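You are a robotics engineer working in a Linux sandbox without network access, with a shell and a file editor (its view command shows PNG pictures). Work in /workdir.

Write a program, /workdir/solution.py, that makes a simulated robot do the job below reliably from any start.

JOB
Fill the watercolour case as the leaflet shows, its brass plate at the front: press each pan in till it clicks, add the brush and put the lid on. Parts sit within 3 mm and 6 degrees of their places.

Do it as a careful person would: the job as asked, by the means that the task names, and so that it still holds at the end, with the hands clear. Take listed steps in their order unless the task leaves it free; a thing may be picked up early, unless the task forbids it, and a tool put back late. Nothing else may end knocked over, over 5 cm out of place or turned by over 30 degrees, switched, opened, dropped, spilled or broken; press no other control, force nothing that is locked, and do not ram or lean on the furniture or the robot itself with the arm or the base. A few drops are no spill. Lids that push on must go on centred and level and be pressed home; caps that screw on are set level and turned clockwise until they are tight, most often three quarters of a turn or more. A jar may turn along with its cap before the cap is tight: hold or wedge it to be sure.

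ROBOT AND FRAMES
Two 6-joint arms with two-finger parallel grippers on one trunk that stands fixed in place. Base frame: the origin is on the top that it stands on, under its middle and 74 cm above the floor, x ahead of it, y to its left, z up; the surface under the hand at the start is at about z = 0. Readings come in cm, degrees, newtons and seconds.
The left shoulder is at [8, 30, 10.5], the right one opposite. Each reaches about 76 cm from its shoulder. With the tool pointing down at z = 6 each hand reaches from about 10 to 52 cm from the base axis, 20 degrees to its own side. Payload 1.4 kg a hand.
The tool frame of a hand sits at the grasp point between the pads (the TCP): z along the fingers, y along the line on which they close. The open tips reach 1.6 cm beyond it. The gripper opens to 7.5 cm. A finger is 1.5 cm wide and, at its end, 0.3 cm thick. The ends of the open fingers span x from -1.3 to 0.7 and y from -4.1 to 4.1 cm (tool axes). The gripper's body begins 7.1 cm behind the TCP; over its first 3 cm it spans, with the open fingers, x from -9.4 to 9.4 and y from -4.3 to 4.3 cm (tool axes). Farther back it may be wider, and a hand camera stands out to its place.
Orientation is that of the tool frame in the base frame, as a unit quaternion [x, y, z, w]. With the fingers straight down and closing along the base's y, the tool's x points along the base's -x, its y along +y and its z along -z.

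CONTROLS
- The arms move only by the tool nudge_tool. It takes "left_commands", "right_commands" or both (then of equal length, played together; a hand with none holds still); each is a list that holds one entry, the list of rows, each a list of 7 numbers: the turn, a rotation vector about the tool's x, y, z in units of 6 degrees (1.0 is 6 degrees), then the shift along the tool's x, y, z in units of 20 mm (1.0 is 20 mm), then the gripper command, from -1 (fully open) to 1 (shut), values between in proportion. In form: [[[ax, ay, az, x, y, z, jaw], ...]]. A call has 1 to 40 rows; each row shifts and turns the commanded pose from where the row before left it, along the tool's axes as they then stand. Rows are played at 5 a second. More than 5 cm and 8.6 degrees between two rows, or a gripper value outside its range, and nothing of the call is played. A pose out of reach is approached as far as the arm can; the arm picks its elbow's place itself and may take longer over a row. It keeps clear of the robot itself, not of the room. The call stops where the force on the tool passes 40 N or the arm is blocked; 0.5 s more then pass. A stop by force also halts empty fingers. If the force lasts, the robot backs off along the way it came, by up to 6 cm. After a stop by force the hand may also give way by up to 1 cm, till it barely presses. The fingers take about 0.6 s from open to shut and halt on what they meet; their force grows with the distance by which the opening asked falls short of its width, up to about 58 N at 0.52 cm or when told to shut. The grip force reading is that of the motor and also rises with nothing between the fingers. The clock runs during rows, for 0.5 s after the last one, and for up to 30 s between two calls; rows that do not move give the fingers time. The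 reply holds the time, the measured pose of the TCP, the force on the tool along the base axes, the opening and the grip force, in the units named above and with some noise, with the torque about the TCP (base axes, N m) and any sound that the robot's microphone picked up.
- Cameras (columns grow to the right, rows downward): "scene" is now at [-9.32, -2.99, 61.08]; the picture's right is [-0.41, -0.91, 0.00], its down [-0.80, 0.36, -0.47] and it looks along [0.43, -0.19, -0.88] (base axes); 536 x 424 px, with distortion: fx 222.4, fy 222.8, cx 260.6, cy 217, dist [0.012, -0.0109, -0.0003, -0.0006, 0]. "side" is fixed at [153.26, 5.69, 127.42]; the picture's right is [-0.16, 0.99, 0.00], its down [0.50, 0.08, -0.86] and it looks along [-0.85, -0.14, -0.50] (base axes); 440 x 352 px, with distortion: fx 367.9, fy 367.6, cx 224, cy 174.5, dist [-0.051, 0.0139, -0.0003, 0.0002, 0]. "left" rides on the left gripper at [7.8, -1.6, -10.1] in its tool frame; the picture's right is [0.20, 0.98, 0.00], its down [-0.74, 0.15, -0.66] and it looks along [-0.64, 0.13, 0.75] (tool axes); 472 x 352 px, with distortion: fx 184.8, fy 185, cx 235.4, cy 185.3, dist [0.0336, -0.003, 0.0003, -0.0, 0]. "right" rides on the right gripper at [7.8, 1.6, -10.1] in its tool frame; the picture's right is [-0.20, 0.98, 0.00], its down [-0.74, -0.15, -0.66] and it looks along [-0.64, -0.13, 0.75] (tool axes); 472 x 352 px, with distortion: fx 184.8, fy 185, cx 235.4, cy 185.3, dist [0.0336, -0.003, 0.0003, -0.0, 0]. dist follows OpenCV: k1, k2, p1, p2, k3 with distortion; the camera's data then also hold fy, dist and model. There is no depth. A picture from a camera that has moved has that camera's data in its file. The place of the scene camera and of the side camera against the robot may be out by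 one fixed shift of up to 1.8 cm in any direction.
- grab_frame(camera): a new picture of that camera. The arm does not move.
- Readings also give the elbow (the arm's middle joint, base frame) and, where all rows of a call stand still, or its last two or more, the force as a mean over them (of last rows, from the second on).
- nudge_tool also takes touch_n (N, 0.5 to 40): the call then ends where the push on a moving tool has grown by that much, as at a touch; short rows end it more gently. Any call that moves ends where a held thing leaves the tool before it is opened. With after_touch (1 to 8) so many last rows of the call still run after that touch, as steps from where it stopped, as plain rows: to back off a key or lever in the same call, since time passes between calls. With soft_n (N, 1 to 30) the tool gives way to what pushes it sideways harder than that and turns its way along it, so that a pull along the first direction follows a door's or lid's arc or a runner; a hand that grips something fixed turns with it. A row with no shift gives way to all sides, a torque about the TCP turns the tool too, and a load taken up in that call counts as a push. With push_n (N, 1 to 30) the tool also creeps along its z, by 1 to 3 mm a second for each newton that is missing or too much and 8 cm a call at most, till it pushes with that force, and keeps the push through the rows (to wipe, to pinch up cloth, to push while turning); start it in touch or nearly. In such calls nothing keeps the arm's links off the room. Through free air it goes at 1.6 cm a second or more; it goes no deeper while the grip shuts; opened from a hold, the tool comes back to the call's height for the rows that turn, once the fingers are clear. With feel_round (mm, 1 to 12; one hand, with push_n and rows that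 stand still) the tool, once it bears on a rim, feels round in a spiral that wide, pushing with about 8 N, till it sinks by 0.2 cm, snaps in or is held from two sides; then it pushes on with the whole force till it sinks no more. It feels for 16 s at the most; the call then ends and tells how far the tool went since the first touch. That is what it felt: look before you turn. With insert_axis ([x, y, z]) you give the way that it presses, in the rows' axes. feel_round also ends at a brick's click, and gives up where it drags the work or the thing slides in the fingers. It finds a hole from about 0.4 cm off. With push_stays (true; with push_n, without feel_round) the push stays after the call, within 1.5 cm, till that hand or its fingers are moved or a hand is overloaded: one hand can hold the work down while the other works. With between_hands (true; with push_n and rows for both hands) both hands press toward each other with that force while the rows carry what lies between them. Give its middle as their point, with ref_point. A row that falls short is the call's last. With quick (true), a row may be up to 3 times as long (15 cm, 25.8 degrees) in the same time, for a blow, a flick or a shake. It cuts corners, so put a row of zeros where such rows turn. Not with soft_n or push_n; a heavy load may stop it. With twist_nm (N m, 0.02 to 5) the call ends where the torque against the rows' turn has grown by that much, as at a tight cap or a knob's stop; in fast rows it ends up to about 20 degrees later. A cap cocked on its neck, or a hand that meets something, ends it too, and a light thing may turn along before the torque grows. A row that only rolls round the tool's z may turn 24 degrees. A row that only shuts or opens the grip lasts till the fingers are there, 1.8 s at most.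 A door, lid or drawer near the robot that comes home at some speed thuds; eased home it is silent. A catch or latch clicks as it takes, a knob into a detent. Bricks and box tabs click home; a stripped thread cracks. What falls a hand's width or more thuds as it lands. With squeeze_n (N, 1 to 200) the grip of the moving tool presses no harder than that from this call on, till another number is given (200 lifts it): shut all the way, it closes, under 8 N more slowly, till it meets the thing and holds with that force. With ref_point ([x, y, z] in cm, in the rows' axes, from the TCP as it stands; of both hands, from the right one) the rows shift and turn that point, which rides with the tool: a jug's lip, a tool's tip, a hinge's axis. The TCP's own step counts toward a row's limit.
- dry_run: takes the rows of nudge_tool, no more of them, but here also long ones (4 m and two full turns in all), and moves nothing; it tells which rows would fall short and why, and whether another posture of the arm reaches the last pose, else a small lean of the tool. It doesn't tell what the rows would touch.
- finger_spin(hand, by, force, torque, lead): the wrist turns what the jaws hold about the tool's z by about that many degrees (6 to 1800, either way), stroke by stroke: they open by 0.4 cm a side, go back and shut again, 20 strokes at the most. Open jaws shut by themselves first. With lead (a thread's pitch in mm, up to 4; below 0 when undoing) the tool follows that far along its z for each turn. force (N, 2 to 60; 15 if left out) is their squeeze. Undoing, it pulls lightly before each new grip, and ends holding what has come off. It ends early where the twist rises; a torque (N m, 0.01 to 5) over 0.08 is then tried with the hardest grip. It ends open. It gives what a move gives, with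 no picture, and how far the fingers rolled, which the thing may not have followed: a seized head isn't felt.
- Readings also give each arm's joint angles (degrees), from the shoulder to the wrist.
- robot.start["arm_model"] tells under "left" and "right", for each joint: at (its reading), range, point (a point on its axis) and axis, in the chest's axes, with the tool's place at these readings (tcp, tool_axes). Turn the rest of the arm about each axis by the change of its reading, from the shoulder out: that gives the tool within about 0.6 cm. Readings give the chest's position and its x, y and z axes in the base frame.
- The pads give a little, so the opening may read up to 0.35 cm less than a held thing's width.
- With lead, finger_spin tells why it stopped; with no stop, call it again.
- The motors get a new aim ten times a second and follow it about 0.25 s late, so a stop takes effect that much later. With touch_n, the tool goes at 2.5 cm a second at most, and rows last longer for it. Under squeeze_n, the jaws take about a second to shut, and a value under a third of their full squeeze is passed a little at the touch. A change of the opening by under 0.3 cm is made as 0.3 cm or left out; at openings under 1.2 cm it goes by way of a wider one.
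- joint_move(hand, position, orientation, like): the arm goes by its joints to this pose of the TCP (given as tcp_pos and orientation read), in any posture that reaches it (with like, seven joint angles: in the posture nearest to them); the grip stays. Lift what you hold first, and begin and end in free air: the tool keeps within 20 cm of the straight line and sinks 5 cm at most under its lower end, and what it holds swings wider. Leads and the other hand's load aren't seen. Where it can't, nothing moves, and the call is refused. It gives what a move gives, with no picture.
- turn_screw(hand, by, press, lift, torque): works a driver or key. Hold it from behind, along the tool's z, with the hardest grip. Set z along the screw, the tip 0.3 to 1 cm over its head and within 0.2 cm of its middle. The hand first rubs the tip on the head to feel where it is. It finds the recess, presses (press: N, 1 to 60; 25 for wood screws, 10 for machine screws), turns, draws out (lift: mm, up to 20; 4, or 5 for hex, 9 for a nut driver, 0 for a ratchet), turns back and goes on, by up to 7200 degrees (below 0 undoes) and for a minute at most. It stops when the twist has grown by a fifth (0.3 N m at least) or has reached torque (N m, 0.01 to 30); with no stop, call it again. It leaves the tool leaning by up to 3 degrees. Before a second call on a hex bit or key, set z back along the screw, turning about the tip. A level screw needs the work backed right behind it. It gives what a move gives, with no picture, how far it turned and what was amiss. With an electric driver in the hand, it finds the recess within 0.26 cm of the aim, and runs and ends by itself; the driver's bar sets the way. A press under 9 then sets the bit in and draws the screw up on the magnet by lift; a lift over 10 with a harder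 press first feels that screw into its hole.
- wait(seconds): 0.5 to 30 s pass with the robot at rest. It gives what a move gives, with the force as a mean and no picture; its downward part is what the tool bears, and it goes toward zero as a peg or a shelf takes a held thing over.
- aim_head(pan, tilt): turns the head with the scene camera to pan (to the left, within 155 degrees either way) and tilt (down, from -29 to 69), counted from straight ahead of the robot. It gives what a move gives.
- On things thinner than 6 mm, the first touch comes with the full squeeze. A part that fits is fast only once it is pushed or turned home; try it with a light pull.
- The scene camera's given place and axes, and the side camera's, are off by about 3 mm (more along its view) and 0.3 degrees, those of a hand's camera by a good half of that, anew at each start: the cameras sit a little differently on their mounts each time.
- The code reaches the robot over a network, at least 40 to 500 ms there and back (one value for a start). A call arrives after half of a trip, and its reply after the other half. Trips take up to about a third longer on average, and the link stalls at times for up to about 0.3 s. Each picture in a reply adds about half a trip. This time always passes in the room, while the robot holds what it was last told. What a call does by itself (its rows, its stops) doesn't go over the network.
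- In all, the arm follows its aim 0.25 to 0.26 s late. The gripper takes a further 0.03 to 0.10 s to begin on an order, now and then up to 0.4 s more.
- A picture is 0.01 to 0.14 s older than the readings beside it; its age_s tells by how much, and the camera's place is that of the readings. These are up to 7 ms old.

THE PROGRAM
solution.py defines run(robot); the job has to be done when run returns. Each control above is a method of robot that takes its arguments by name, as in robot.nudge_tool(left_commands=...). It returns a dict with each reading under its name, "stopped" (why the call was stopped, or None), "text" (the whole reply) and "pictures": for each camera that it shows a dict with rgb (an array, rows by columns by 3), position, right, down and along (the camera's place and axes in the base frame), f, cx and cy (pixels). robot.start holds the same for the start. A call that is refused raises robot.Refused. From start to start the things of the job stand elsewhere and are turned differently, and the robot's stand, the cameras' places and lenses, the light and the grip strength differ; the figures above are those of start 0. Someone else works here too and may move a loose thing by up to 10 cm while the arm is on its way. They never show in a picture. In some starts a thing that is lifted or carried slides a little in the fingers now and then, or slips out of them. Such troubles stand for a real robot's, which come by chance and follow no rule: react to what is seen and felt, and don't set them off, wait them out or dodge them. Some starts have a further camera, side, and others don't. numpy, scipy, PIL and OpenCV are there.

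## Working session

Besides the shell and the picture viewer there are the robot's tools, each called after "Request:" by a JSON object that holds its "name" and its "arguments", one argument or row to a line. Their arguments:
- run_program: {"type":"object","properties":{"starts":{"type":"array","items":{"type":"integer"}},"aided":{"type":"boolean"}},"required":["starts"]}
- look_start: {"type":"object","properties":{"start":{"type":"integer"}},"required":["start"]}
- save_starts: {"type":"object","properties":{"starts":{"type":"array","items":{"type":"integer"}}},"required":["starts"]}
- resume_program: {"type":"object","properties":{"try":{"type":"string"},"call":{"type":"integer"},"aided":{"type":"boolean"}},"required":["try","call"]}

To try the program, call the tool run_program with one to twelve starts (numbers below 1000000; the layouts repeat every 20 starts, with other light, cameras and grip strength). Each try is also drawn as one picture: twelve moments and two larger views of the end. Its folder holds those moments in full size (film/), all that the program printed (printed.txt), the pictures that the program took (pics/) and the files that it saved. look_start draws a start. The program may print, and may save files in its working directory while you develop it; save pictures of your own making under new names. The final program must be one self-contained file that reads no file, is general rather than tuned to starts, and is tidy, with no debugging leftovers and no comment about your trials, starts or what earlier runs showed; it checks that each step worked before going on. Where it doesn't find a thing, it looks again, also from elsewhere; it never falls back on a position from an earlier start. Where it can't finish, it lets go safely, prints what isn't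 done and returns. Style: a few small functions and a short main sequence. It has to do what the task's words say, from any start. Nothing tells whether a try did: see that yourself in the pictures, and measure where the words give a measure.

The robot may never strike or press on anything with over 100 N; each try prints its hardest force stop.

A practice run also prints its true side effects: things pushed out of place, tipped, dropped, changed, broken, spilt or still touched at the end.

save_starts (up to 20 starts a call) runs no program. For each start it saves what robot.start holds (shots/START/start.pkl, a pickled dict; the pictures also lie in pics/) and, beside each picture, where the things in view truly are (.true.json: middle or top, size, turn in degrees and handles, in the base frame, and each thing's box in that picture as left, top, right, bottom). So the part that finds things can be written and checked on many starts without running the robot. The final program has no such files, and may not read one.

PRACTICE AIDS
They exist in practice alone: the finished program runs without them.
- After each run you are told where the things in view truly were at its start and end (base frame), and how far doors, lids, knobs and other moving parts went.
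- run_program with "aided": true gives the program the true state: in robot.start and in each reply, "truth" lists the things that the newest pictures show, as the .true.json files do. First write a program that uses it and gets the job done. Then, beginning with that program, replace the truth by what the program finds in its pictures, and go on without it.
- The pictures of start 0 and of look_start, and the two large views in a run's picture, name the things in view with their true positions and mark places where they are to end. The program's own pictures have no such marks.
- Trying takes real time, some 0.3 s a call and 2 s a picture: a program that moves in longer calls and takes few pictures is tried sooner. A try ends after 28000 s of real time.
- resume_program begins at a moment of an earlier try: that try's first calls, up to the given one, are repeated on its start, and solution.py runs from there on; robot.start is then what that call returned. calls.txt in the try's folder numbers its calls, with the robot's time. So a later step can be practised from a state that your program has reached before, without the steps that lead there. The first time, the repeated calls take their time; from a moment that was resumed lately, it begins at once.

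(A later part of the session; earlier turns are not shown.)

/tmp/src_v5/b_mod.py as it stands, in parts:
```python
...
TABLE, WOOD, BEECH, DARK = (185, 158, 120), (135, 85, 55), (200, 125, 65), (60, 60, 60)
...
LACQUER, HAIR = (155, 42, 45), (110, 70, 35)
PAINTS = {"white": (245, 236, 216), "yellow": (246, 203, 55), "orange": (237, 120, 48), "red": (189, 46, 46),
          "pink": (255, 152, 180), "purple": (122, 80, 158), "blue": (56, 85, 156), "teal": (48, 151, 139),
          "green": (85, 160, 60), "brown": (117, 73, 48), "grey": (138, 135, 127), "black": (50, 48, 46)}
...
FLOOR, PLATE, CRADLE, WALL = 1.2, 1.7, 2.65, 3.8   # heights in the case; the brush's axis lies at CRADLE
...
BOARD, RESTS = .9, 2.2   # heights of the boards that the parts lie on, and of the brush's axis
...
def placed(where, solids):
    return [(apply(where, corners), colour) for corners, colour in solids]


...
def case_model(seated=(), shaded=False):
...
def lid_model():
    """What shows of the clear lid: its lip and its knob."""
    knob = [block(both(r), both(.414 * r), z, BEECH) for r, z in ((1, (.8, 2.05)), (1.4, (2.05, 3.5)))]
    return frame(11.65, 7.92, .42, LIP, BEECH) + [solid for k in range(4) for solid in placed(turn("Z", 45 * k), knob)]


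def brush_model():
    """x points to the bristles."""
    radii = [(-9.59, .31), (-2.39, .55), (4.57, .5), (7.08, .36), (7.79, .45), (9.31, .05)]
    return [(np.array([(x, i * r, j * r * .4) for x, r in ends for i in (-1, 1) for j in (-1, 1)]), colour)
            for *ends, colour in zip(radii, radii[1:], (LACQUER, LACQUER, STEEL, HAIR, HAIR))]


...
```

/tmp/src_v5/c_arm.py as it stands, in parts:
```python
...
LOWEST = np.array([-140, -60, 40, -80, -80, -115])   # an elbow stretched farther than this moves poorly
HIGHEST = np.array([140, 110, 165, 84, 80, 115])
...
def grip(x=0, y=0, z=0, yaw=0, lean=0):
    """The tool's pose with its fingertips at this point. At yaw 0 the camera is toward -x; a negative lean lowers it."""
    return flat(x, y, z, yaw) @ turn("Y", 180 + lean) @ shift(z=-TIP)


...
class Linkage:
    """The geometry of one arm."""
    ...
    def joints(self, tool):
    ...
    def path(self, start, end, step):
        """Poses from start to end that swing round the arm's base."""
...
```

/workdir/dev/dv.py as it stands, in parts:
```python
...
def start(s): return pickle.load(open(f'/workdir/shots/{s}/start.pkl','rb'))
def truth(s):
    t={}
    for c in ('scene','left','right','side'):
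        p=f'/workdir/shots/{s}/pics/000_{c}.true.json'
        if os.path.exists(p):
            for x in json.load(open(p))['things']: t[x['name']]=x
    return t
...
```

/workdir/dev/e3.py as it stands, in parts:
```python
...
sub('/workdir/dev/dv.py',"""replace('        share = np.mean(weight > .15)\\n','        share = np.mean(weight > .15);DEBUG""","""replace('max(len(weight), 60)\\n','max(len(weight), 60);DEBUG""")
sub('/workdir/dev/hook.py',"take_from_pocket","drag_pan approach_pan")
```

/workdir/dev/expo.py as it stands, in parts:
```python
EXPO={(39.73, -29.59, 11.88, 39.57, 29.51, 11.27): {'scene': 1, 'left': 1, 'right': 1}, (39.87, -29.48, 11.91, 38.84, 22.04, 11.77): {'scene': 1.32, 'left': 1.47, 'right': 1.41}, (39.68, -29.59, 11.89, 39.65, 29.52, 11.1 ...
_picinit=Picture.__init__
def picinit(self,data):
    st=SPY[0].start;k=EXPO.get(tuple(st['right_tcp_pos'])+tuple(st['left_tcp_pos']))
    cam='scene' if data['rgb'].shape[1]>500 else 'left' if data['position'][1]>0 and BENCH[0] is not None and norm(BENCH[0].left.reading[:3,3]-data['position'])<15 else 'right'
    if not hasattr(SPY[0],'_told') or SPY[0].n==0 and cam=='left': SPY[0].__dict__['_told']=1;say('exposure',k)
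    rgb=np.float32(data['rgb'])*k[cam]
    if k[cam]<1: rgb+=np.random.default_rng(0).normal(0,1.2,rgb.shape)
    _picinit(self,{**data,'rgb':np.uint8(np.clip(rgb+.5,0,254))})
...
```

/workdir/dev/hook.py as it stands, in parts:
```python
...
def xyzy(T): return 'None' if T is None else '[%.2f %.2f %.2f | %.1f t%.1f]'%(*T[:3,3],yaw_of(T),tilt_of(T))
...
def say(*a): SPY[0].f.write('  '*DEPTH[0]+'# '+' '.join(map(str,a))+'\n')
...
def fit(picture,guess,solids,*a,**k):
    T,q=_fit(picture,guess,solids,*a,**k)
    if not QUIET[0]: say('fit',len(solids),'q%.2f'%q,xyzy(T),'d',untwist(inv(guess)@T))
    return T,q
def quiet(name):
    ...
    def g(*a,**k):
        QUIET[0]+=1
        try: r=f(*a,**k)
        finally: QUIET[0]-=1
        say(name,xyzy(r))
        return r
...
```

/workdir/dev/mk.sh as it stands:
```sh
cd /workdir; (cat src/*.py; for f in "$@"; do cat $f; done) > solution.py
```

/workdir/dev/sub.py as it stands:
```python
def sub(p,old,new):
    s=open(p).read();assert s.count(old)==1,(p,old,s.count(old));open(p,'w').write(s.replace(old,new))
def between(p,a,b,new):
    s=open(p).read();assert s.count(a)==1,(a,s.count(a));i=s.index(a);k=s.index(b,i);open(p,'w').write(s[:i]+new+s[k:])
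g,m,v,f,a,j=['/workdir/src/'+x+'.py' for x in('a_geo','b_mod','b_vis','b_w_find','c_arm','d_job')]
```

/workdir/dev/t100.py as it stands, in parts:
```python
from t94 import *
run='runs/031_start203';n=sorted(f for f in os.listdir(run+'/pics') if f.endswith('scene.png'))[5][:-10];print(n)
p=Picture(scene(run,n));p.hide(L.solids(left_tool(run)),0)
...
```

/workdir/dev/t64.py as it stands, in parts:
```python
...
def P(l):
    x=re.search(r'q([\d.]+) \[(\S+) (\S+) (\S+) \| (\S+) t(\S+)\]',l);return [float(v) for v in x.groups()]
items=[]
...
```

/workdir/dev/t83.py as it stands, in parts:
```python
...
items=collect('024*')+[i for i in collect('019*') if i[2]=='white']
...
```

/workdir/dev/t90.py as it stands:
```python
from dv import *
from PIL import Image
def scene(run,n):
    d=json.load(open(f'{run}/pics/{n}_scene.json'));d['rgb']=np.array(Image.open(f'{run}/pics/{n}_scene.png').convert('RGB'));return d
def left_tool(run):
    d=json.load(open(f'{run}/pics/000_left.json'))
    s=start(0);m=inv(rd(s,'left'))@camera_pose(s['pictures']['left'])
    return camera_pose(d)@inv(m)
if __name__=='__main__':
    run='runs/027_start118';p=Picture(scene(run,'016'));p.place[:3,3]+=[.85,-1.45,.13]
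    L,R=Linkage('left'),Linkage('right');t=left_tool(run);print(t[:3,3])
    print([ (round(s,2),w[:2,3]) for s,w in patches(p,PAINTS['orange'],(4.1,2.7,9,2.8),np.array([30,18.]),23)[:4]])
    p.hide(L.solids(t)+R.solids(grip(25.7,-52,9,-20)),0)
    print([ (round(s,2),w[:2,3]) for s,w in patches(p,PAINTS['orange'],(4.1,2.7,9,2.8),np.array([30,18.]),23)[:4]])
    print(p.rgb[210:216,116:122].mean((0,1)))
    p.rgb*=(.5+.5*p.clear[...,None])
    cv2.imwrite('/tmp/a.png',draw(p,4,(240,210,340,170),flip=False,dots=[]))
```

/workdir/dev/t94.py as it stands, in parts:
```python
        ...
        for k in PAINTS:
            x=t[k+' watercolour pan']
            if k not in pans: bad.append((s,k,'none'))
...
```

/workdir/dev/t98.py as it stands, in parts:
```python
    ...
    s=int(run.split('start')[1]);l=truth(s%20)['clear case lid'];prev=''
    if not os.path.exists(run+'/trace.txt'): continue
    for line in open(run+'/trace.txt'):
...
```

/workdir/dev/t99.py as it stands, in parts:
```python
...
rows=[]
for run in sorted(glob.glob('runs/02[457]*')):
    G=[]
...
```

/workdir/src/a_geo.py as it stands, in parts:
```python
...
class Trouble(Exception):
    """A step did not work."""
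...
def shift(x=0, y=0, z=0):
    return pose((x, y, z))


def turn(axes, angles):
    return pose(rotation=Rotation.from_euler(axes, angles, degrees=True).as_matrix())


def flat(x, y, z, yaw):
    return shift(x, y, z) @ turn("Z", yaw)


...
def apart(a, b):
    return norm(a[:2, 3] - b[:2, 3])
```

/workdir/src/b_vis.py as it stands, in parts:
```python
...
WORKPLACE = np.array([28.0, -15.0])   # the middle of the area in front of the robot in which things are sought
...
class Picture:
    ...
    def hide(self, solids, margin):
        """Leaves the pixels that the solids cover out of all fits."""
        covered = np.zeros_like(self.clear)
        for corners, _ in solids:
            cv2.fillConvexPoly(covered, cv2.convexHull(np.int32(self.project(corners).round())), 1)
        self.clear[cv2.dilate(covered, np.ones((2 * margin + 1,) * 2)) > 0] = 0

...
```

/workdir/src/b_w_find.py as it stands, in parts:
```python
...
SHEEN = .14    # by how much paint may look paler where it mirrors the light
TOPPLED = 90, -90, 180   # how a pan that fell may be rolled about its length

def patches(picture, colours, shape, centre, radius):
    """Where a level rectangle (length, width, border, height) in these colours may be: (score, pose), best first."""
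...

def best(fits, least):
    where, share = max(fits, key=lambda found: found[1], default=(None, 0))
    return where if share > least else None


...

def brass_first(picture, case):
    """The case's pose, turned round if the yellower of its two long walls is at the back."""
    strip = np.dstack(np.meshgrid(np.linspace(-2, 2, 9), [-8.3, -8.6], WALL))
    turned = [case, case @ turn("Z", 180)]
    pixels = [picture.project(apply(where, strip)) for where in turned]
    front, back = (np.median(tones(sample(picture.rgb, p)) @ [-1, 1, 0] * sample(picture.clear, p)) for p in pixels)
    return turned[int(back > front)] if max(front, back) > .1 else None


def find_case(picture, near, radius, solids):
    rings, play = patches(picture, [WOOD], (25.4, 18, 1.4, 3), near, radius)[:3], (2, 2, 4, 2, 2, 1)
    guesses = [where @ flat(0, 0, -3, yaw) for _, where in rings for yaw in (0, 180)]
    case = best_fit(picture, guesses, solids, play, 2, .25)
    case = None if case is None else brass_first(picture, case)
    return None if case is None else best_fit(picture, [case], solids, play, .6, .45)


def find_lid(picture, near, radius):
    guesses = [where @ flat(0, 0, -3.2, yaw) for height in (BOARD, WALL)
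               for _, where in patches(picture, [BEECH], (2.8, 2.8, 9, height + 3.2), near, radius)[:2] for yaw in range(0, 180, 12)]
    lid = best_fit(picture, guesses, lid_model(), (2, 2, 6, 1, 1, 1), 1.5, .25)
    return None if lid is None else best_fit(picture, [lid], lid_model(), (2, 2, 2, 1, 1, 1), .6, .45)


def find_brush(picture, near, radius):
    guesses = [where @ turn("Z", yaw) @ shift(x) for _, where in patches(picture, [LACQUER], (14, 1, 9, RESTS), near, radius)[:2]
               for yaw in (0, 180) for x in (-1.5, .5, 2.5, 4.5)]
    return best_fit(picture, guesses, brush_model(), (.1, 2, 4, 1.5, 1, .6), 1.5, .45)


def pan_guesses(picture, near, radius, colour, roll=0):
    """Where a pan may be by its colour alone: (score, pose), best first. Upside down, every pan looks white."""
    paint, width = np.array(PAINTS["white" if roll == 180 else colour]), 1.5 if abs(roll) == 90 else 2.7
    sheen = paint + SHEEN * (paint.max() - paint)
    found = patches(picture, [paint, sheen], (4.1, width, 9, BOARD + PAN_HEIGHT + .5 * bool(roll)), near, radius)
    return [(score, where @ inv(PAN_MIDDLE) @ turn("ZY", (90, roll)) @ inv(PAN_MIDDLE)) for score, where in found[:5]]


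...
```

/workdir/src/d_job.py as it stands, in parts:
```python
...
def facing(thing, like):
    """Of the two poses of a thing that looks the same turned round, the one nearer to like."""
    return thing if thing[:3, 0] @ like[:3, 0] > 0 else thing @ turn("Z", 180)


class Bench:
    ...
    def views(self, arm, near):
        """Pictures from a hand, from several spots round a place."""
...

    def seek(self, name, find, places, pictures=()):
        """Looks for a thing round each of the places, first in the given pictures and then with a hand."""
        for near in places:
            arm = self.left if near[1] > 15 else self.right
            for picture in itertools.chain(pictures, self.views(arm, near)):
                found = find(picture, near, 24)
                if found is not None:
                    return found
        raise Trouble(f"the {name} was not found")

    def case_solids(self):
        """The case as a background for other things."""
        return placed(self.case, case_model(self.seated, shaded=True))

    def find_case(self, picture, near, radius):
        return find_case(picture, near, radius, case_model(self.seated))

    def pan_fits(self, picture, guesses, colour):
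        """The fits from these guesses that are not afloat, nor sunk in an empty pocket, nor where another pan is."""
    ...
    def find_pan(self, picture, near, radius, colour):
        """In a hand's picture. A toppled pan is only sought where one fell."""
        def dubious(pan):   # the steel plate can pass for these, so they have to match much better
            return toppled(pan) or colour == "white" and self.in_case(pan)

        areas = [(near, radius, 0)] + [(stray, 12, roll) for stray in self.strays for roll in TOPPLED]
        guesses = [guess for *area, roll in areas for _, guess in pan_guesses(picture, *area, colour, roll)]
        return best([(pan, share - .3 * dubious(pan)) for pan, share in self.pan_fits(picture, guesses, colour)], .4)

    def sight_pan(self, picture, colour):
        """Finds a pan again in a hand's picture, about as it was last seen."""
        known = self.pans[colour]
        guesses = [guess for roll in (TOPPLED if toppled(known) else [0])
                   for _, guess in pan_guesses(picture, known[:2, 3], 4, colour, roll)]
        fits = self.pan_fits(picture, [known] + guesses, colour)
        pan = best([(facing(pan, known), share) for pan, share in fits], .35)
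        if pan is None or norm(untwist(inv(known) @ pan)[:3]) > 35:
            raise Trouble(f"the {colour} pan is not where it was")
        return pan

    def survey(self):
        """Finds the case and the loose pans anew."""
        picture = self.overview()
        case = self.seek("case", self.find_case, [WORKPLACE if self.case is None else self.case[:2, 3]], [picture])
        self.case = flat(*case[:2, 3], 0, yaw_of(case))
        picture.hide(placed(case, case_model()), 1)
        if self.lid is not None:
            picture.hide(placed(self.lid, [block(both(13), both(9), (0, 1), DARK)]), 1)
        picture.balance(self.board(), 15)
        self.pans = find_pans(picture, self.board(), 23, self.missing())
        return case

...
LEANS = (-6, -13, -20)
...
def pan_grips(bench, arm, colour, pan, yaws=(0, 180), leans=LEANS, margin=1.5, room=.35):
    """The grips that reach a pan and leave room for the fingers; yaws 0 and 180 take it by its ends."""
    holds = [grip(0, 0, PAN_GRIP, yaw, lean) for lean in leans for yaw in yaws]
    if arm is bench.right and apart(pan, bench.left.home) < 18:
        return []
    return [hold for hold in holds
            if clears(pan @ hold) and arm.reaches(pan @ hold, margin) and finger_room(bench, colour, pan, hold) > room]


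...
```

View /tmp/a.png

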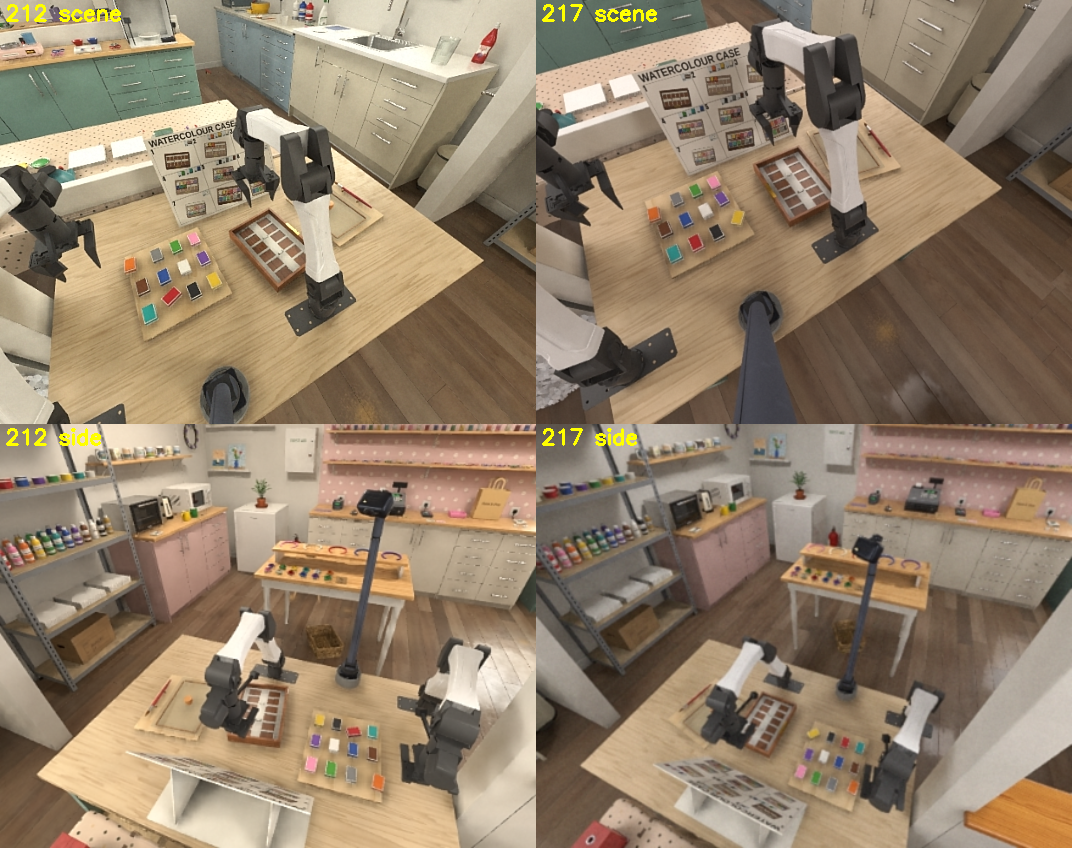

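```bash
cd /workdir && cat > dev/t101.py <<'E'
from t94 import *
import glob,re,collections
Q=collections.defaultdict(list)
for run in sorted(glob.glob('runs/02[457]*')+glob.glob('runs/03[12]*')):
    s=run[5:].replace('_start',':');lines=open(run+'/trace.txt').read().split('\n')
    if any(x in run for x in('027_start118','031_start203','032_start215')): continue
    for i,l in enumerate(lines):
        for key,tag in(('> approach_pan','fit 4 '),('> take_lid','fit 12 '),('> take_brush','fit 5 ')):
            if key in l:
                k=i+1
                while tag not in lines[k]: k+=1
                q=[]
                while tag in lines[k]: q.append(float(re.search(r'q([\d.]+)',lines[k])[1]));k+=1
                Q[l.split()[4] if 'pan' in key else key].append((max(q),s))
for k,v in Q.items(): v.sort();print(k,len(v),'med',v[len(v)//2][0],v[:4])
# which pans change hands
class B: pass
for s in range(20):
    st=start(s);t=truth(s);R_=Linkage('right');home=rd(st,'left');out=[]
    for c in PAINTS:
        x=t[c+' watercolour pan'];pan=flat(*x['centre'][:2],.9,-90)
        ok=any((lambda q:min(*(q-LOWEST)/[2,2,5,2,2,2],*(HIGHEST-q)/2))(R_.joints(pan@grip(0,0,1.1,y,l)))>1.5 for y in(0,180) for l in LEANS)
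        if ok and 18<=apart(pan,home)<21: out.append(f'{c}:{apart(pan,home):.1f}')
    if out: print(s,*out)
E
python3 dev/t101.py
```

```text
yellow 37 med 0.95 [(0.91, '032:203'), (0.94, '024:101'), (0.94, '024:41'), (0.94, '025:104')]
white 44 med 0.95 [(0.79, '025:111'), (0.81, '032:206'), (0.83, '024:100'), (0.86, '032:219')]
orange 74 med 0.96 [(0.93, '027:116'), (0.93, '027:117'), (0.93, '032:200'), (0.93, '032:217')]
purple 41 med 0.97 [(0.0, '024:40'), (0.0, '024:55'), (0.9, '031:118'), (0.94, '027:116')]
pink 42 med 0.96 [(0.86, '032:200'), (0.92, '032:219'), (0.93, '025:111'), (0.93, '027:119')]
red 60 med 0.95 [(0.92, '027:119'), (0.93, '024:40'), (0.93, '027:114'), (0.93, '027:115')]
green 56 med 0.97 [(0.9, '024:55'), (0.93, '025:108'), (0.93, '027:115'), (0.95, '025:107')]
blue 64 med 0.98 [(0.85, '032:203'), (0.88, '027:116'), (0.89, '024:103'), (0.89, '025:106')]
teal 76 med 0.97 [(0.24, '024:100'), (0.93, '032:200'), (0.94, '032:203'), (0.95, '024:101')]
black 41 med 0.97 [(0.94, '025:104'), (0.94, '027:115'), (0.94, '027:116'), (0.94, '031:224')]
grey 73 med 0.98 [(0.66, '032:200'), (0.91, '032:203'), (0.94, '025:111'), (0.96, '024:100')]
brown 74 med 0.97 [(0.94, '024:102'), (0.94, '025:106'), (0.94, '032:203'), (0.95, '024:102')]
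> take_brush 38 med 0.85 [(0.76, '025:107'), (0.76, '031:229'), (0.77, '024:102'), (0.79, '024:101')]
> take_lid 41 med 0.89 [(0.48, '032:203'), (0.51, '032:203'), (0.67, '032:212'), (0.84, '032:219')]
0 white:20.9 red:19.9
1 white:21.0 teal:18.2 green:19.3
2 white:18.0 red:18.5
3 blue:18.5
4 red:19.6
5 blue:18.7 teal:20.3
6 blue:19.0 teal:20.8
7 white:20.4 red:20.1
8 white:19.3 green:19.6
9 blue:20.3
10 white:18.2 red:18.0
11 white:19.4 red:18.1
12 red:20.7
13 red:20.2
15 blue:19.9 teal:19.7
16 brown:18.2 grey:19.3
17 red:19.9
18 purple:19.2 black:19.3
```

```bash
cd /workdir && python3 - <<'E'
import sys;sys.path.insert(0,'dev')
from sub import *
between(f,'def best(fits, least):','def brass_first(','''def best(fits):
    return max(fits, key=lambda found: found[1], default=NOTHING)


def best_fit(picture, guesses, solids, play, off):
    return best(fit(picture, guess, solids, play, off) for guess in guesses)


''')
sub(f,'''TOPPLED = 90''','''NOTHING = None, 0   # a find is a pose and the share of the edges that match there
TOPPLED = 90''')
between(f,'def find_case(','def pan_guesses(','''def find_case(picture, near, radius, solids):
    rings, play = patches(picture, [WOOD], (25.4, 18, 1.4, 3), near, radius)[:3], (2, 2, 4, 2, 2, 1)
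    guesses = [where @ flat(0, 0, -3, yaw) for _, where in rings for yaw in (0, 180)]
    case, share = best_fit(picture, guesses, solids, play, 2)
    case = brass_first(picture, case) if share > .25 else None
    return NOTHING if case is None else fit(picture, case, solids, play)


def find_lid(picture, near, radius):
    knobs = [where for z in (BOARD, WALL) for _, where in patches(picture, [BEECH], (2.8, 2.8, 9, z + 3.2), near, radius)[:2]]
    guesses = [knob @ flat(0, 0, -3.2, yaw) for knob in knobs for yaw in range(0, 180, 12)]
    lid, share = best_fit(picture, guesses, lid_model(), (2, 2, 6, 1, 1, 1), 1.5)
    return fit(picture, lid, lid_model(), (2, 2, 2, 1, 1, 1)) if share > .25 else NOTHING


def find_brush(picture, near, radius):
    handles = [where for _, where in patches(picture, [LACQUER], (14, 1, 9, RESTS), near, radius)[:2]]
    guesses = [handle @ turn("Z", yaw) @ shift(x) for handle in handles for yaw in (0, 180) for x in (-1.5, .5, 2.5, 4.5)]
    return best_fit(picture, guesses, brush_model(), (.1, 2, 4, 1.5, 1, .6), 1.5)


''')
between(j,'    def seek(self','    def case_solids(self)','''    def seek(self, name, find, places, pictures=(), sure=.65):
        """Looks round the places, in the given pictures and then with a hand, for a sure match or else the best one."""
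        finds = []
        for near in places:
            for picture in itertools.chain(pictures, self.views(self.left if near[1] > 15 else self.right, near)):
                finds.append(find(picture, near, 24))
                if finds[-1][1] > sure:
                    return finds[-1][0]
        thing, share = best(finds)
        if share < .45:
            raise Trouble(f"the {name} was not found")
        return thing

''')
sub(j,'''best([(pan, share - .3 * dubious(pan)) for pan, share in self.pan_fits(picture, guesses, colour)], .4)''','''best((pan, share - .25 * dubious(pan)) for pan, share in self.pan_fits(picture, guesses, colour))''')
sub(j,'''        fits = self.pan_fits(picture, [known] + guesses, colour)
        pan = best([(facing(pan, known), share) for pan, share in fits], .35)
        if pan is None or norm''','''        pan, share = best((facing(pan, known), share) for pan, share in self.pan_fits(picture, [known] + guesses, colour))
        if share < .55 or norm''')
sub(j,'''        case = self.seek("case", self.find_case, [WORKPLACE if self.case is None else self.case[:2, 3]], [picture])
''','''        case = self.seek("case", self.find_case, [WORKPLACE if self.case is None else self.case[:2, 3]], [picture], .45)
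''')
sub(j,'picture.hide(placed(case, case_model()), 1)','picture.hide(placed(case, case_model()), 3)')
sub(j,'apart(pan, bench.left.home) < 18:','apart(pan, bench.left.home) < (21 if bench.mishaps else 18):')
s=open('dev/hook.py').read().replace("say(name,xyzy(r))","say(name,xyzy(r[0]),'q%.2f'%r[1])");open('dev/hook.py','w').write(s)
E
grep -n "best(\|best_fit(" src/*.py | cut -c1-120; cat dev/fault.py; grep -h "find_brush\|fit 4 " runs/02[0-3]*/trace.txt | head -0
```

```text
src/b_w_find.py:32:def best(fits):
src/b_w_find.py:36:def best_fit(picture, guesses, solids, play, off):
src/b_w_find.py:37:    return best(fit(picture, guess, solids, play, off) for guess in guesses)
src/b_w_find.py:52:    case, share = best_fit(picture, guesses, solids, play, 2)
src/b_w_find.py:60:    lid, share = best_fit(picture, guesses, lid_model(), (2, 2, 6, 1, 1, 1), 1.5)
src/b_w_find.py:67:    return best_fit(picture, guesses, brush_model(), (.1, 2, 4, 1.5, 1, .6), 1.5)
src/d_job.py:61:        thing, share = best(finds)
src/d_job.py:89:        return best((pan, share - .25 * dubious(pan)) for pan, share in self.pan_fits(picture, guesses, 
src/d_job.py:96:        pan, share = best((facing(pan, known), share) for pan, share in self.pan_fits(picture, [known] +

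# ======== injected faults (development only)
RNG=[None];ARMED=[0]
def rng():
    if RNG[0] is None: RNG[0]=np.random.default_rng(int(abs(sum(SPY[0].start['pictures']['scene']['position']))*1000)+SEED)
    return RNG[0]
SEED=3;P_TOPPLE=.35;P_DROP={"pan":.2,"brush":.3,"lid":.3};P_RIM=.1;RIM=[None]
_att=attempt
def attempt(step,bench,*c):
    kind=step.__name__[4:];ARMED[0]=rng().random()<P_DROP.get(kind,0)
    RIM[0]=shift(*(.75*np.array([[1,0],[-1,0],[0,1],[0,-1],[.8,.8],[-.8,.8]][rng().integers(6)]))) if kind=='pan' and not ARMED[0] and rng().random()<P_RIM else None
    return _att(step,bench,*c)
_send=Arm.send
def send(self,rows,options):
    if ARMED[0] and self.held is not None and self.gap==0 and len(rows)>6 and np.abs(np.array(rows)[:,3:5]).sum()>3:
        ARMED[0]=0;k=rng().integers(1,len(rows)+1);_send(self,rows[:k],options);key=self.hand+'_commands'
        if ' w' in CUR[0] and rng().random()<P_TOPPLE:
            self.aim=self.reading;t=max((shift(z=2.5)@self.tool()@turn('Y',s) for s in(-55,55)),key=self.slack)
            with suppress(Trouble): self.move(t,step=3)
        self.robot.nudge_tool(**{key:[[[0]*6+[1-2*min(self.width+.5,7.5)/7.5]]*4]})
        self.note(self.robot.nudge_tool(**{key:[[[0]*6+[1]]*4]}));self.held=None;self.aim=self.reading
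        self.robot.grab_frame(camera='scene');say('INJECT drop',CUR[0],xyzy(self.tool()),tru(CUR[0]),'rel',rel(CUR[0]))
        raise Trouble('injected drop')
    _send(self,rows,options)
Arm.send=send
_sh=Bench.sight_held
def sight_held(self,*a):
    _sh(self,*a)
    if RIM[0] is not None and not self.mishaps and self.right.tool()[2,3]<7.1: self.right.held=self.right.held@RIM[0];say('INJECT rim',RIM[0][:2,3])
Bench.sight_held=sight_held
```

```bash
cd /workdir && python3 - <<'E'
s=open('dev/expo.py').read().replace("k=EXPO.get(tuple(st['right_tcp_pos'])+tuple(st['left_tcp_pos']))","k=EXPO.get(tuple(st['right_tcp_pos'])+tuple(st['left_tcp_pos']))\n    if k is None: return _picinit(self,data)\n    globals().update(P_DROP={},P_RIM=0)")
open('dev/expo.py','w').write(s)
E
sh dev/mk.sh dev/hook.py dev/fault.py dev/expo.py; python3 -c "import ast;ast.parse(open('solution.py').read())"
```

```text
(no output)
```

Request:
{"name": "run_program", "arguments": {
  "starts": [215,217,60,61,62,63,68,74],
  "aided": true
}}

```text
start 215: the program ran to its end; ended at 807 s after 506 calls; force stops 0; side effects: none; picture: runs/033_start215/film.png
truly, at the start (base frame, cm): watercolour case middle [30.0, -19.2, 1.9], turned -158.0 degrees; round watercolour brush middle [29.8, -58.9, 2.2], turned -105.0 degrees; clear case lid middle [33.0, -46.6, 2.7], turned -15.0 degrees; teal watercolour pan middle [25.1, 16.3, 1.9], turned -89.0 degrees; red watercolour pan middle [25.2, 10.3, 1.9], turned -89.0 degrees; black watercolour pan middle [25.4, 4.3, 1.9], turned -89.0 degrees; yellow watercolour pan middle [25.5, -1.7, 1.9], turned -89.0 degrees; brown watercolour pan middle [32.7, 18.5, 1.9], turned 155.0 degrees; blue watercolour pan middle [33.7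, 10.5, 1.9], turned -89.0 degrees; white watercolour pan middle [33.9, 4.5, 1.9], turned -89.0 degrees; purple watercolour pan middle [34.0, -1.5, 1.9], turned -89.0 degrees; orange watercolour pan middle [42.1, 16.7, 1.9], turned -89.0 degrees; grey watercolour pan middle [42.2, 10.7, 1.9], turned -89.0 degrees; green watercolour pan middle [42.4, 4.7, 1.9], turned -89.0 degrees; pink watercolour pan middle [42.5, -1.3, 1.9], turned -89.0 degrees; watercolour case leaflet middle [60.7, -17.5, 13.3], turned -91.0 degrees
truly, at the end (base frame, cm): watercolour case middle [29.2, -19.6, 1.9], turned -90.0 degrees; round watercolour brush middle [29.8, -58.9, 2.2], turned -105.0 degrees; clear case lid middle [33.0, -46.6, 2.7], turned -15.0 degrees; teal watercolour pan middle [25.5, -13.9, 2.2], turned -90.0 degrees; red watercolour pan middle [33.1, -21.5, 2.2], turned -90.0 degrees; black watercolour pan middle [25.5, -29.1, 2.2], turned -90.0 degrees; yellow watercolour pan middle [33.1, -13.9, 2.2], turned -91.0 degrees; brown watercolour pan middle [32.7, 18.5, 1.9], turned 155.0 degrees; blue watercolour pan middle [25.5, -10.1, 2.2], turned -90.0 degrees; white watercolour pan middle [33.1, -10.1, 2.2], turned -90.0 degrees; purple watercolour pan middle [33.1, -29.1, 2.2], turned -90.0 degrees; orange watercolour pan middle [33.1, -17.7, 2.2], turned -90.0 degrees; grey watercolour pan middle [25.5, -25.3, 2.2], turned -90.0 degrees; green watercolour pan middle [25.5, -17.7, 2.2], turned -90.0 degrees; pink watercolour pan middle [33.1, -25.3, 2.2], turned -90.0 degrees; lid rest board middle [32.3, -49.4, 1.1], turned -105.0 degrees
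Mishap: the case is not where it was.
Mishap: stopped in row 3 (right hand): the held thing left the tool; the commanded pose is now the measured one.
Mishap: the right hand did not get to its place.
Mishap: the right hand did not get to its place.
Mishap: the brown pan is not where it was.
Mishap: the fingers did not close on it.
Mishap: the brown pan is not where it was.
Mishap: the fingers did not close on it.
Mishap: the fingers did not close on it.
Mishap: the fingers did not close on it.
Not done: the brown pan, the brush, the lid, because the fingers did not close on it.

start 217: the program ran to its end; ended at 809 s after 454 calls; force stops 0; side effects: none; picture: runs/033_start217/film.png
truly, at the start (base frame, cm): watercolour case middle [29.4, -26.9, 1.9], turned 178.0 degrees; round watercolour brush middle [31.0, -62.7, 2.2], turned -101.0 degrees; clear case lid middle [33.5, -50.3, 2.7], turned -11.0 degrees; teal watercolour pan middle [25.6, 13.1, 1.9], turned -90.0 degrees; red watercolour pan middle [25.7, 7.1, 1.9], turned -90.0 degrees; black watercolour pan middle [25.7, 1.1, 1.9], turned -90.0 degrees; yellow watercolour pan middle [26.9, -6.0, 1.9], turned 51.0 degrees; brown watercolour pan middle [34.1, 13.1, 1.9], turned -90.0 degrees; blue watercolour pan middle [34.2, 7.1, 1.9], turned -90.0 degrees; white watercolour pan middle [34.2, 1.1, 1.9], turned -90.0 degrees; purple watercolour pan middle [35.6, -4.6, 1.9], turned 94.0 degrees; orange watercolour pan middle [40.8, 14.5, 1.9], turned -96.0 degrees; grey watercolour pan middle [42.7, 7.2, 1.9], turned -90.0 degrees; green watercolour pan middle [42.7, 1.2, 1.9], turned -90.0 degrees; pink watercolour pan middle [42.7, -4.8, 1.9], turned -90.0 degrees; paint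 pan board middle [34.2, 4.1, 0.5], turned -90.0 degrees
truly, at the end (base frame, cm): watercolour case middle [28.8, -23.9, 1.9], turned -90.0 degrees; round watercolour brush middle [28.9, -23.9, 2.7], turned 180.0 degrees; clear case lid middle [29.0, -24.0, 5.0], turned 90.0 degrees; teal watercolour pan middle [25.1, -18.2, 2.2], turned -90.0 degrees; red watercolour pan middle [32.7, -25.8, 2.2], turned -90.0 degrees; black watercolour pan middle [25.1, -33.4, 2.2], turned -90.0 degrees; yellow watercolour pan middle [32.7, -18.2, 2.2], turned 90.0 degrees; brown watercolour pan middle [25.1, -25.8, 2.2], turned -89.0 degrees; blue watercolour pan middle [25.1, -14.4, 2.2], turned -90.0 degrees; white watercolour pan middle [32.7, -14.4, 2.2], turned -90.0 degrees; purple watercolour pan middle [32.7, -33.4, 2.2], turned 90.0 degrees; orange watercolour pan middle [32.7, -22.0, 2.2], turned -90.0 degrees; grey watercolour pan middle [25.1, -29.6, 2.2], turned -90.0 degrees; green watercolour pan middle [25.1, -22.0, 2.2], turned -90.0 degrees; pink watercolour pan middle [32.7, -29.6, 2.2], turned -90.0 degrees; lid rest board middle [32.9, -53.0, 1.1], turned -101.0 degrees
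Done: the pans are clicked in, the brush is in and the lid is on.

start 60: the program ran to its end; ended at 975 s after 628 calls; force stops 0; side effects: none; picture: runs/033_start60/film.png
truly, at the start (base frame, cm): watercolour case middle [27.8, -17.2, 1.9], turned -4.0 degrees; round watercolour brush middle [34.2, -57.7, 2.2], turned -75.0 degrees; clear case lid middle [30.9, -45.4, 2.7], turned 15.0 degrees; teal watercolour pan middle [25.8, 21.2, 1.9], turned -89.0 degrees; red watercolour pan middle [25.8, 15.2, 1.9], turned -89.0 degrees; black watercolour pan middle [25.9, 9.2, 1.9], turned -89.0 degrees; yellow watercolour pan middle [26.0, 3.2, 1.9], turned -89.0 degrees; brown watercolour pan middle [34.3, 21.3, 1.9], turned -89.0 degrees; blue watercolour pan middle [35.8, 15.6, 1.9], turned -112.0 degrees; white watercolour pan middle [34.4, 9.3, 1.9], turned -89.0 degrees; purple watercolour pan middle [34.5, 3.3, 1.9], turned -89.0 degrees; orange watercolour pan middle [42.8, 21.4, 1.9], turned -89.0 degrees; grey watercolour pan middle [42.8, 15.4, 1.9], turned -89.0 degrees; green watercolour pan middle [42.9, 9.4, 1.9], turned -89.0 degrees; pink watercolour pan middle [43.0, 3.4, 1.9], turned -89.0 degrees; paint pan board middle [34.4, 12.3, 0.5], turned -89.0 degrees
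truly, at the end (base frame, cm): watercolour case middle [28.8, -17.4, 1.9], turned -92.0 degrees; round watercolour brush middle [28.9, -17.4, 2.7], turned 178.0 degrees; clear case lid middle [28.8, -17.4, 5.0], turned 88.0 degrees; teal watercolour pan middle [25.3, -11.6, 2.2], turned -92.0 degrees; red watercolour pan middle [32.6, -19.5, 2.2], turned -92.0 degrees; black watercolour pan middle [24.8, -26.8, 2.2], turned -92.0 degrees; yellow watercolour pan middle [32.9, -11.9, 2.2], turned -92.0 degrees; brown watercolour pan middle [25.1, -19.2, 2.2], turned -92.0 degrees; blue watercolour pan middle [25.5, -7.8, 2.2], turned -92.0 degrees; white watercolour pan middle [33.1, -8.1, 2.2], turned -92.0 degrees; purple watercolour pan middle [32.4, -27.1, 2.2], turned -92.0 degrees; orange watercolour pan middle [32.8, -15.7, 2.2], turned -92.0 degrees; grey watercolour pan middle [24.9, -23.0, 2.2], turned -92.0 degrees; green watercolour pan middle [25.2, -15.4, 2.2], turned -92.0 degrees; pink watercolour pan middle [32.5, -23.3, 2.2], turned -92.0 degrees; lid rest board middle [31.6, -48.1, 1.1], turned -75.0 degrees
Mishap: injected drop.
Mishap: injected drop.
Mishap: injected drop.
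Mishap: injected drop.
Mishap: the brown pan did not click.
Mishap: injected drop.
Done: the pans are clicked in, the brush is in and the lid is on.

start 61: the program ran to its end; ended at 844 s after 569 calls; force stops 0; side effects: none; picture: runs/033_start61/film.png
truly, at the start (base frame, cm): watercolour case middle [26.1, -25.3, 1.9], turned 168.0 degrees; round watercolour brush middle [25.0, -68.2, 2.2], turned -96.0 degrees; clear case lid middle [26.2, -55.6, 2.7], turned -6.0 degrees; teal watercolour pan middle [21.7, 15.9, 1.9], turned -94.0 degrees; red watercolour pan middle [21.3, 10.0, 1.9], turned -94.0 degrees; black watercolour pan middle [20.9, 4.0, 1.9], turned -94.0 degrees; yellow watercolour pan middle [22.0, -1.2, 1.9], turned -118.0 degrees; brown watercolour pan middle [31.6, 15.5, 1.9], turned 21.0 degrees; blue watercolour pan middle [29.8, 9.4, 1.9], turned -94.0 degrees; white watercolour pan middle [29.3, 3.4, 1.9], turned -94.0 degrees; purple watercolour pan middle [28.9, -2.6, 1.9], turned -94.0 degrees; orange watercolour pan middle [38.6, 14.8, 1.9], turned -94.0 degrees; grey watercolour pan middle [37.6, 7.5, 1.9], turned 96.0 degrees; green watercolour pan middle [37.8, 2.8, 1.9], turned -94.0 degrees; pink watercolour pan middle [37.4, -3.2, 1.9], turned -94.0 degrees; watercolour case leaflet middle [56.5, -24.9, 13.3], turned -89.0 degrees
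truly, at the end (base frame, cm): watercolour case middle [28.8, -24.4, 1.9], turned -90.0 degrees; round watercolour brush middle [28.9, -24.4, 2.7], turned -180.0 degrees; clear case lid middle [29.0, -24.5, 5.0], turned 90.0 degrees; teal watercolour pan middle [25.1, -18.7, 2.2], turned -90.0 degrees; red watercolour pan middle [32.7, -26.3, 2.2], turned -90.0 degrees; black watercolour pan middle [25.2, -33.9, 2.2], turned -90.0 degrees; yellow watercolour pan middle [32.7, -18.7, 2.2], turned -89.0 degrees; brown watercolour pan middle [25.1, -26.3, 2.2], turned 91.0 degrees; blue watercolour pan middle [25.0, -14.9, 2.2], turned -90.0 degrees; white watercolour pan middle [32.6, -14.9, 2.2], turned -89.0 degrees; purple watercolour pan middle [32.8, -33.9, 2.2], turned -89.0 degrees; orange watercolour pan middle [32.7, -22.5, 2.2], turned 91.0 degrees; grey watercolour pan middle [25.1, -30.1, 2.2], turned 90.0 degrees; green watercolour pan middle [25.1, -22.5, 2.2], turned 90.0 degrees; pink watercolour pan middle [32.7, -30.1, 2.2], turned -90.0 degrees; lid rest board middle [26.0, -58.4, 1.1], turned -96.0 degrees
Mishap: injected drop.
Mishap: the brown pan is not where it was.
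Mishap: injected drop.
Done: the pans are clicked in, the brush is in and the lid is on.

start 62: the program ran to its end; ended at 894 s after 609 calls; force stops 0; side effects: none; picture: runs/033_start62/film.png
truly, at the start (base frame, cm): watercolour case middle [35.0, -15.5, 1.9], turned -92.0 degrees; round watercolour brush middle [32.1, -54.5, 2.2], turned -97.0 degrees; clear case lid middle [33.8, -41.9, 2.7], turned -7.0 degrees; teal watercolour pan middle [24.8, 24.2, 1.9], turned -88.0 degrees; red watercolour pan middle [25.1, 18.2, 1.9], turned -88.0 degrees; black watercolour pan middle [26.7, 12.2, 1.9], turned 154.0 degrees; yellow watercolour pan middle [27.6, 6.7, 1.9], turned 86.0 degrees; brown watercolour pan middle [33.3, 24.5, 1.9], turned -88.0 degrees; blue watercolour pan middle [33.6, 18.5, 1.9], turned -88.0 degrees; white watercolour pan middle [33.8, 12.5, 1.9], turned -88.0 degrees; purple watercolour pan middle [34.1, 6.5, 1.9], turned -88.0 degrees; orange watercolour pan middle [41.8, 24.9, 1.9], turned -88.0 degrees; grey watercolour pan middle [42.1, 18.9, 1.9], turned -88.0 degrees; green watercolour pan middle [42.3, 12.9, 1.9], turned -88.0 degrees; pink watercolour pan middle [42.6, 6.9, 1.9], turned -88.0 degrees; paint pan board middle [33.7, 15.5, 0.5], turned -88.0 degrees
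truly, at the end (base frame, cm): watercolour case middle [35.1, -15.5, 1.9], turned -92.0 degrees; round watercolour brush middle [35.1, -15.5, 2.7], turned 178.0 degrees; clear case lid middle [35.1, -15.4, 5.0], turned 87.0 degrees; teal watercolour pan middle [31.6, -9.6, 2.2], turned -92.0 degrees; red watercolour pan middle [38.8, -17.5, 2.2], turned -93.0 degrees; black watercolour pan middle [30.9, -24.8, 2.2], turned 87.0 degrees; yellow watercolour pan middle [39.2, -10.0, 2.2], turned -93.0 degrees; brown watercolour pan middle [31.3, -17.2, 2.2], turned -92.0 degrees; blue watercolour pan middle [31.7, -5.8, 2.2], turned -92.0 degrees; white watercolour pan middle [39.3, -6.2, 2.2], turned -92.0 degrees; purple watercolour pan middle [38.5, -25.1, 2.2], turned -93.0 degrees; orange watercolour pan middle [39.0, -13.8, 2.2], turned -92.0 degrees; grey watercolour pan middle [31.1, -21.0, 2.2], turned -93.0 degrees; green watercolour pan middle [31.4, -13.4, 2.2], turned -92.0 degrees; pink watercolour pan middle [38.7, -21.3, 2.2], turned -93.0 degrees; lid rest board middle [33.4, -44.7, 1.1], turned -97.0 degrees
Mishap: injected drop.
Mishap: injected drop.
Done: the pans are clicked in, the brush is in and the lid is on.

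start 63: the program ran to its end; ended at 759 s after 381 calls; force stops 1, the hardest at 40 N; side effects: none; picture: runs/033_start63/film.png
truly, at the start (base frame, cm): watercolour case middle [36.3, -19.5, 1.9], turned -99.0 degrees; round watercolour brush middle [33.4, -60.5, 2.2], turned -82.0 degrees; clear case lid middle [31.8, -48.0, 2.7], turned 8.0 degrees; teal watercolour pan middle [27.0, 17.5, 1.9], turned -90.0 degrees; red watercolour pan middle [27.0, 11.5, 1.9], turned -90.0 degrees; black watercolour pan middle [27.0, 5.5, 1.9], turned -90.0 degrees; yellow watercolour pan middle [27.0, -0.5, 1.9], turned -90.0 degrees; brown watercolour pan middle [35.5, 17.5, 1.9], turned -90.0 degrees; blue watercolour pan middle [35.5, 11.5, 1.9], turned -90.0 degrees; white watercolour pan middle [35.5, 5.5, 1.9], turned -90.0 degrees; purple watercolour pan middle [35.5, -0.5, 1.9], turned -90.0 degrees; orange watercolour pan middle [44.0, 17.5, 1.9], turned -90.0 degrees; grey watercolour pan middle [44.0, 11.5, 1.9], turned -90.0 degrees; green watercolour pan middle [44.0, 5.5, 1.9], turned -90.0 degrees; pink watercolour pan middle [42.6, -1.1, 1.9], turned -91.0 degrees; watercolour case leaflet middle [61.6, -20.8, 13.3], turned -88.0 degrees
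truly, at the end (base frame, cm): watercolour case middle [36.3, -19.5, 1.9], turned -99.0 degrees; round watercolour brush middle [33.4, -60.5, 2.2], turned -82.0 degrees; clear case lid middle [31.8, -48.0, 2.7], turned 8.0 degrees; teal watercolour pan middle [27.0, 17.5, 1.9], turned -90.0 degrees; red watercolour pan middle [27.0, 11.5, 1.9], turned -90.0 degrees; black watercolour pan middle [27.0, 5.5, 1.9], turned -90.0 degrees; yellow watercolour pan middle [26.9, -2.9, 1.9], turned 94.0 degrees; brown watercolour pan middle [35.5, 17.5, 1.9], turned -90.0 degrees; blue watercolour pan middle [35.5, 11.5, 1.9], turned -90.0 degrees; white watercolour pan middle [35.5, 5.5, 1.9], turned -90.0 degrees; purple watercolour pan middle [35.5, -0.5, 1.9], turned -90.0 degrees; orange watercolour pan middle [44.0, 17.5, 1.9], turned -90.0 degrees; grey watercolour pan middle [44.0, 11.5, 1.9], turned -90.0 degrees; green watercolour pan middle [44.0, 5.5, 1.9], turned -90.0 degrees; pink watercolour pan middle [42.6, -1.1, 1.9], turned -91.0 degrees; lid rest board middle [32.1, -50.7, 1.1], turned -82.0 degrees
Mishap: injected drop.
Mishap: stopped in row 3 (left hand): the force on the tool passed its limit at 40 N (the readings are from after the stop); the commanded pose is now the measured one.
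Mishap: the yellow pan is not where it was.
Mishap: the yellow pan was not found.
Mishap: the yellow pan was not found.
Mishap: the yellow pan was not found.
Mishap: the yellow pan is not where it was.
Mishap: the yellow pan is not where it was.
Not done: the white pan, the yellow pan, the orange pan, the red pan, the pink pan, the purple pan, the blue pan, the teal pan, the green pan, the brown pan, the grey pan, the black pan, the brush, the lid, because the yellow pan is not where it was.

start 68: the program ran to its end; ended at 1167 s after 681 calls; force stops 0; side effects: none; picture: runs/033_start68/film.png
truly, at the start (base frame, cm): watercolour case middle [32.6, -23.0, 1.9], turned -90.0 degrees; round watercolour brush middle [33.6, -66.1, 2.2], turned -85.0 degrees; clear case lid middle [32.4, -53.5, 2.7], turned 5.0 degrees; teal watercolour pan middle [25.8, 14.5, 1.9], turned -88.0 degrees; red watercolour pan middle [27.9, 8.9, 1.9], turned 54.0 degrees; black watercolour pan middle [26.1, 2.5, 1.9], turned -88.0 degrees; yellow watercolour pan middle [26.3, -3.5, 1.9], turned -88.0 degrees; brown watercolour pan middle [34.3, 14.7, 1.9], turned -88.0 degrees; blue watercolour pan middle [34.4, 8.7, 1.9], turned -88.0 degrees; white watercolour pan middle [35.7, 3.0, 1.9], turned -90.0 degrees; purple watercolour pan middle [34.8, -3.3, 1.9], turned -88.0 degrees; orange watercolour pan middle [42.8, 15.0, 1.9], turned -88.0 degrees; grey watercolour pan middle [42.9, 9.0, 1.9], turned -88.0 degrees; green watercolour pan middle [43.1, 3.0, 1.9], turned -88.0 degrees; pink watercolour pan middle [43.3, -3.0, 1.9], turned -88.0 degrees; watercolour case leaflet middle [60.5, -28.1, 13.3], turned -91.0 degrees
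truly, at the end (base frame, cm): watercolour case middle [27.1, -23.5, 1.9], turned -90.0 degrees; round watercolour brush middle [27.2, -23.4, 2.7], turned 180.0 degrees; clear case lid middle [27.2, -23.5, 5.0], turned 90.0 degrees; teal watercolour pan middle [23.4, -17.8, 2.2], turned -91.0 degrees; red watercolour pan middle [31.0, -25.4, 2.2], turned 90.0 degrees; black watercolour pan middle [23.4, -33.0, 2.2], turned -90.0 degrees; yellow watercolour pan middle [31.0, -17.8, 2.2], turned -90.0 degrees; brown watercolour pan middle [23.4, -25.4, 2.2], turned -90.0 degrees; blue watercolour pan middle [23.4, -14.0, 2.2], turned -90.0 degrees; white watercolour pan middle [31.0, -14.0, 2.2], turned 90.0 degrees; purple watercolour pan middle [31.0, -33.0, 2.2], turned -90.0 degrees; orange watercolour pan middle [31.0, -21.6, 2.2], turned -90.0 degrees; grey watercolour pan middle [23.4, -29.2, 2.2], turned -90.0 degrees; green watercolour pan middle [23.4, -21.6, 2.2], turned -90.0 degrees; pink watercolour pan middle [31.0, -29.2, 2.2], turned -90.0 degrees; lid rest board middle [32.7, -56.3, 1.1], turned -85.0 degrees
Mishap: the case is not where it was.
Mishap: injected drop.
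Mishap: the white pan is not where it was.
Mishap: the white pan is not where it was.
Mishap: injected drop.
Mishap: injected drop.
Mishap: the teal pan did not click.
Done: the pans are clicked in, the brush is in and the lid is on.

start 74: the program ran to its end; ended at 973 s after 636 calls; force stops 0; side effects: none; picture: runs/033_start74/film.png
truly, at the start (base frame, cm): watercolour case middle [25.7, -26.0, 1.9], turned -96.0 degrees; round watercolour brush middle [19.3, -64.0, 2.2], turned -94.0 degrees; clear case lid middle [20.2, -51.3, 2.7], turned -4.0 degrees; teal watercolour pan middle [16.0, 12.7, 1.9], turned -88.0 degrees; red watercolour pan middle [16.2, 6.7, 1.9], turned -88.0 degrees; black watercolour pan middle [16.4, 0.7, 1.9], turned -88.0 degrees; yellow watercolour pan middle [16.7, -5.3, 1.9], turned -88.0 degrees; brown watercolour pan middle [24.5, 13.0, 1.9], turned -88.0 degrees; blue watercolour pan middle [23.8, 6.2, 1.9], turned 1.0 degrees; white watercolour pan middle [24.9, 1.1, 1.9], turned -88.0 degrees; purple watercolour pan middle [25.2, -4.9, 1.9], turned -88.0 degrees; orange watercolour pan middle [32.9, 13.4, 1.9], turned -88.0 degrees; grey watercolour pan middle [33.2, 7.4, 1.9], turned -88.0 degrees; green watercolour pan middle [33.4, 1.4, 1.9], turned -88.0 degrees; pink watercolour pan middle [33.7, -4.6, 1.9], turned -88.0 degrees; watercolour case leaflet middle [51.4, -23.4, 13.3], turned -88.0 degrees
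truly, at the end (base frame, cm): watercolour case middle [28.3, -26.8, 1.9], turned -86.0 degrees; round watercolour brush middle [28.3, -26.9, 2.7], turned -176.0 degrees; clear case lid middle [28.4, -26.8, 5.0], turned 94.0 degrees; teal watercolour pan middle [24.2, -21.3, 2.2], turned -86.0 degrees; red watercolour pan middle [32.2, -28.4, 2.2], turned 94.0 degrees; black watercolour pan middle [25.1, -36.5, 2.2], turned -87.0 degrees; yellow watercolour pan middle [31.8, -20.8, 2.2], turned -86.0 degrees; brown watercolour pan middle [24.7, -28.9, 2.2], turned -87.0 degrees; blue watercolour pan middle [23.9, -17.5, 2.2], turned 94.0 degrees; white watercolour pan middle [31.5, -17.0, 2.2], turned -86.0 degrees; purple watercolour pan middle [32.7, -36.0, 2.2], turned -86.0 degrees; orange watercolour pan middle [32.0, -24.6, 2.2], turned 94.0 degrees; grey watercolour pan middle [24.9, -32.7, 2.2], turned -87.0 degrees; green watercolour pan middle [24.4, -25.1, 2.2], turned -86.0 degrees; pink watercolour pan middle [32.5, -32.2, 2.2], turned -86.0 degrees; lid rest board middle [20.0, -54.1, 1.1], turned -94.0 degrees
Mishap: injected drop.
Mishap: the yellow pan is not where it was.
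Mishap: the orange pan did not click.
Mishap: injected drop.
Mishap: injected drop.
Mishap: injected drop.
Done: the pans are clicked in, the brush is in and the lid is on.
```

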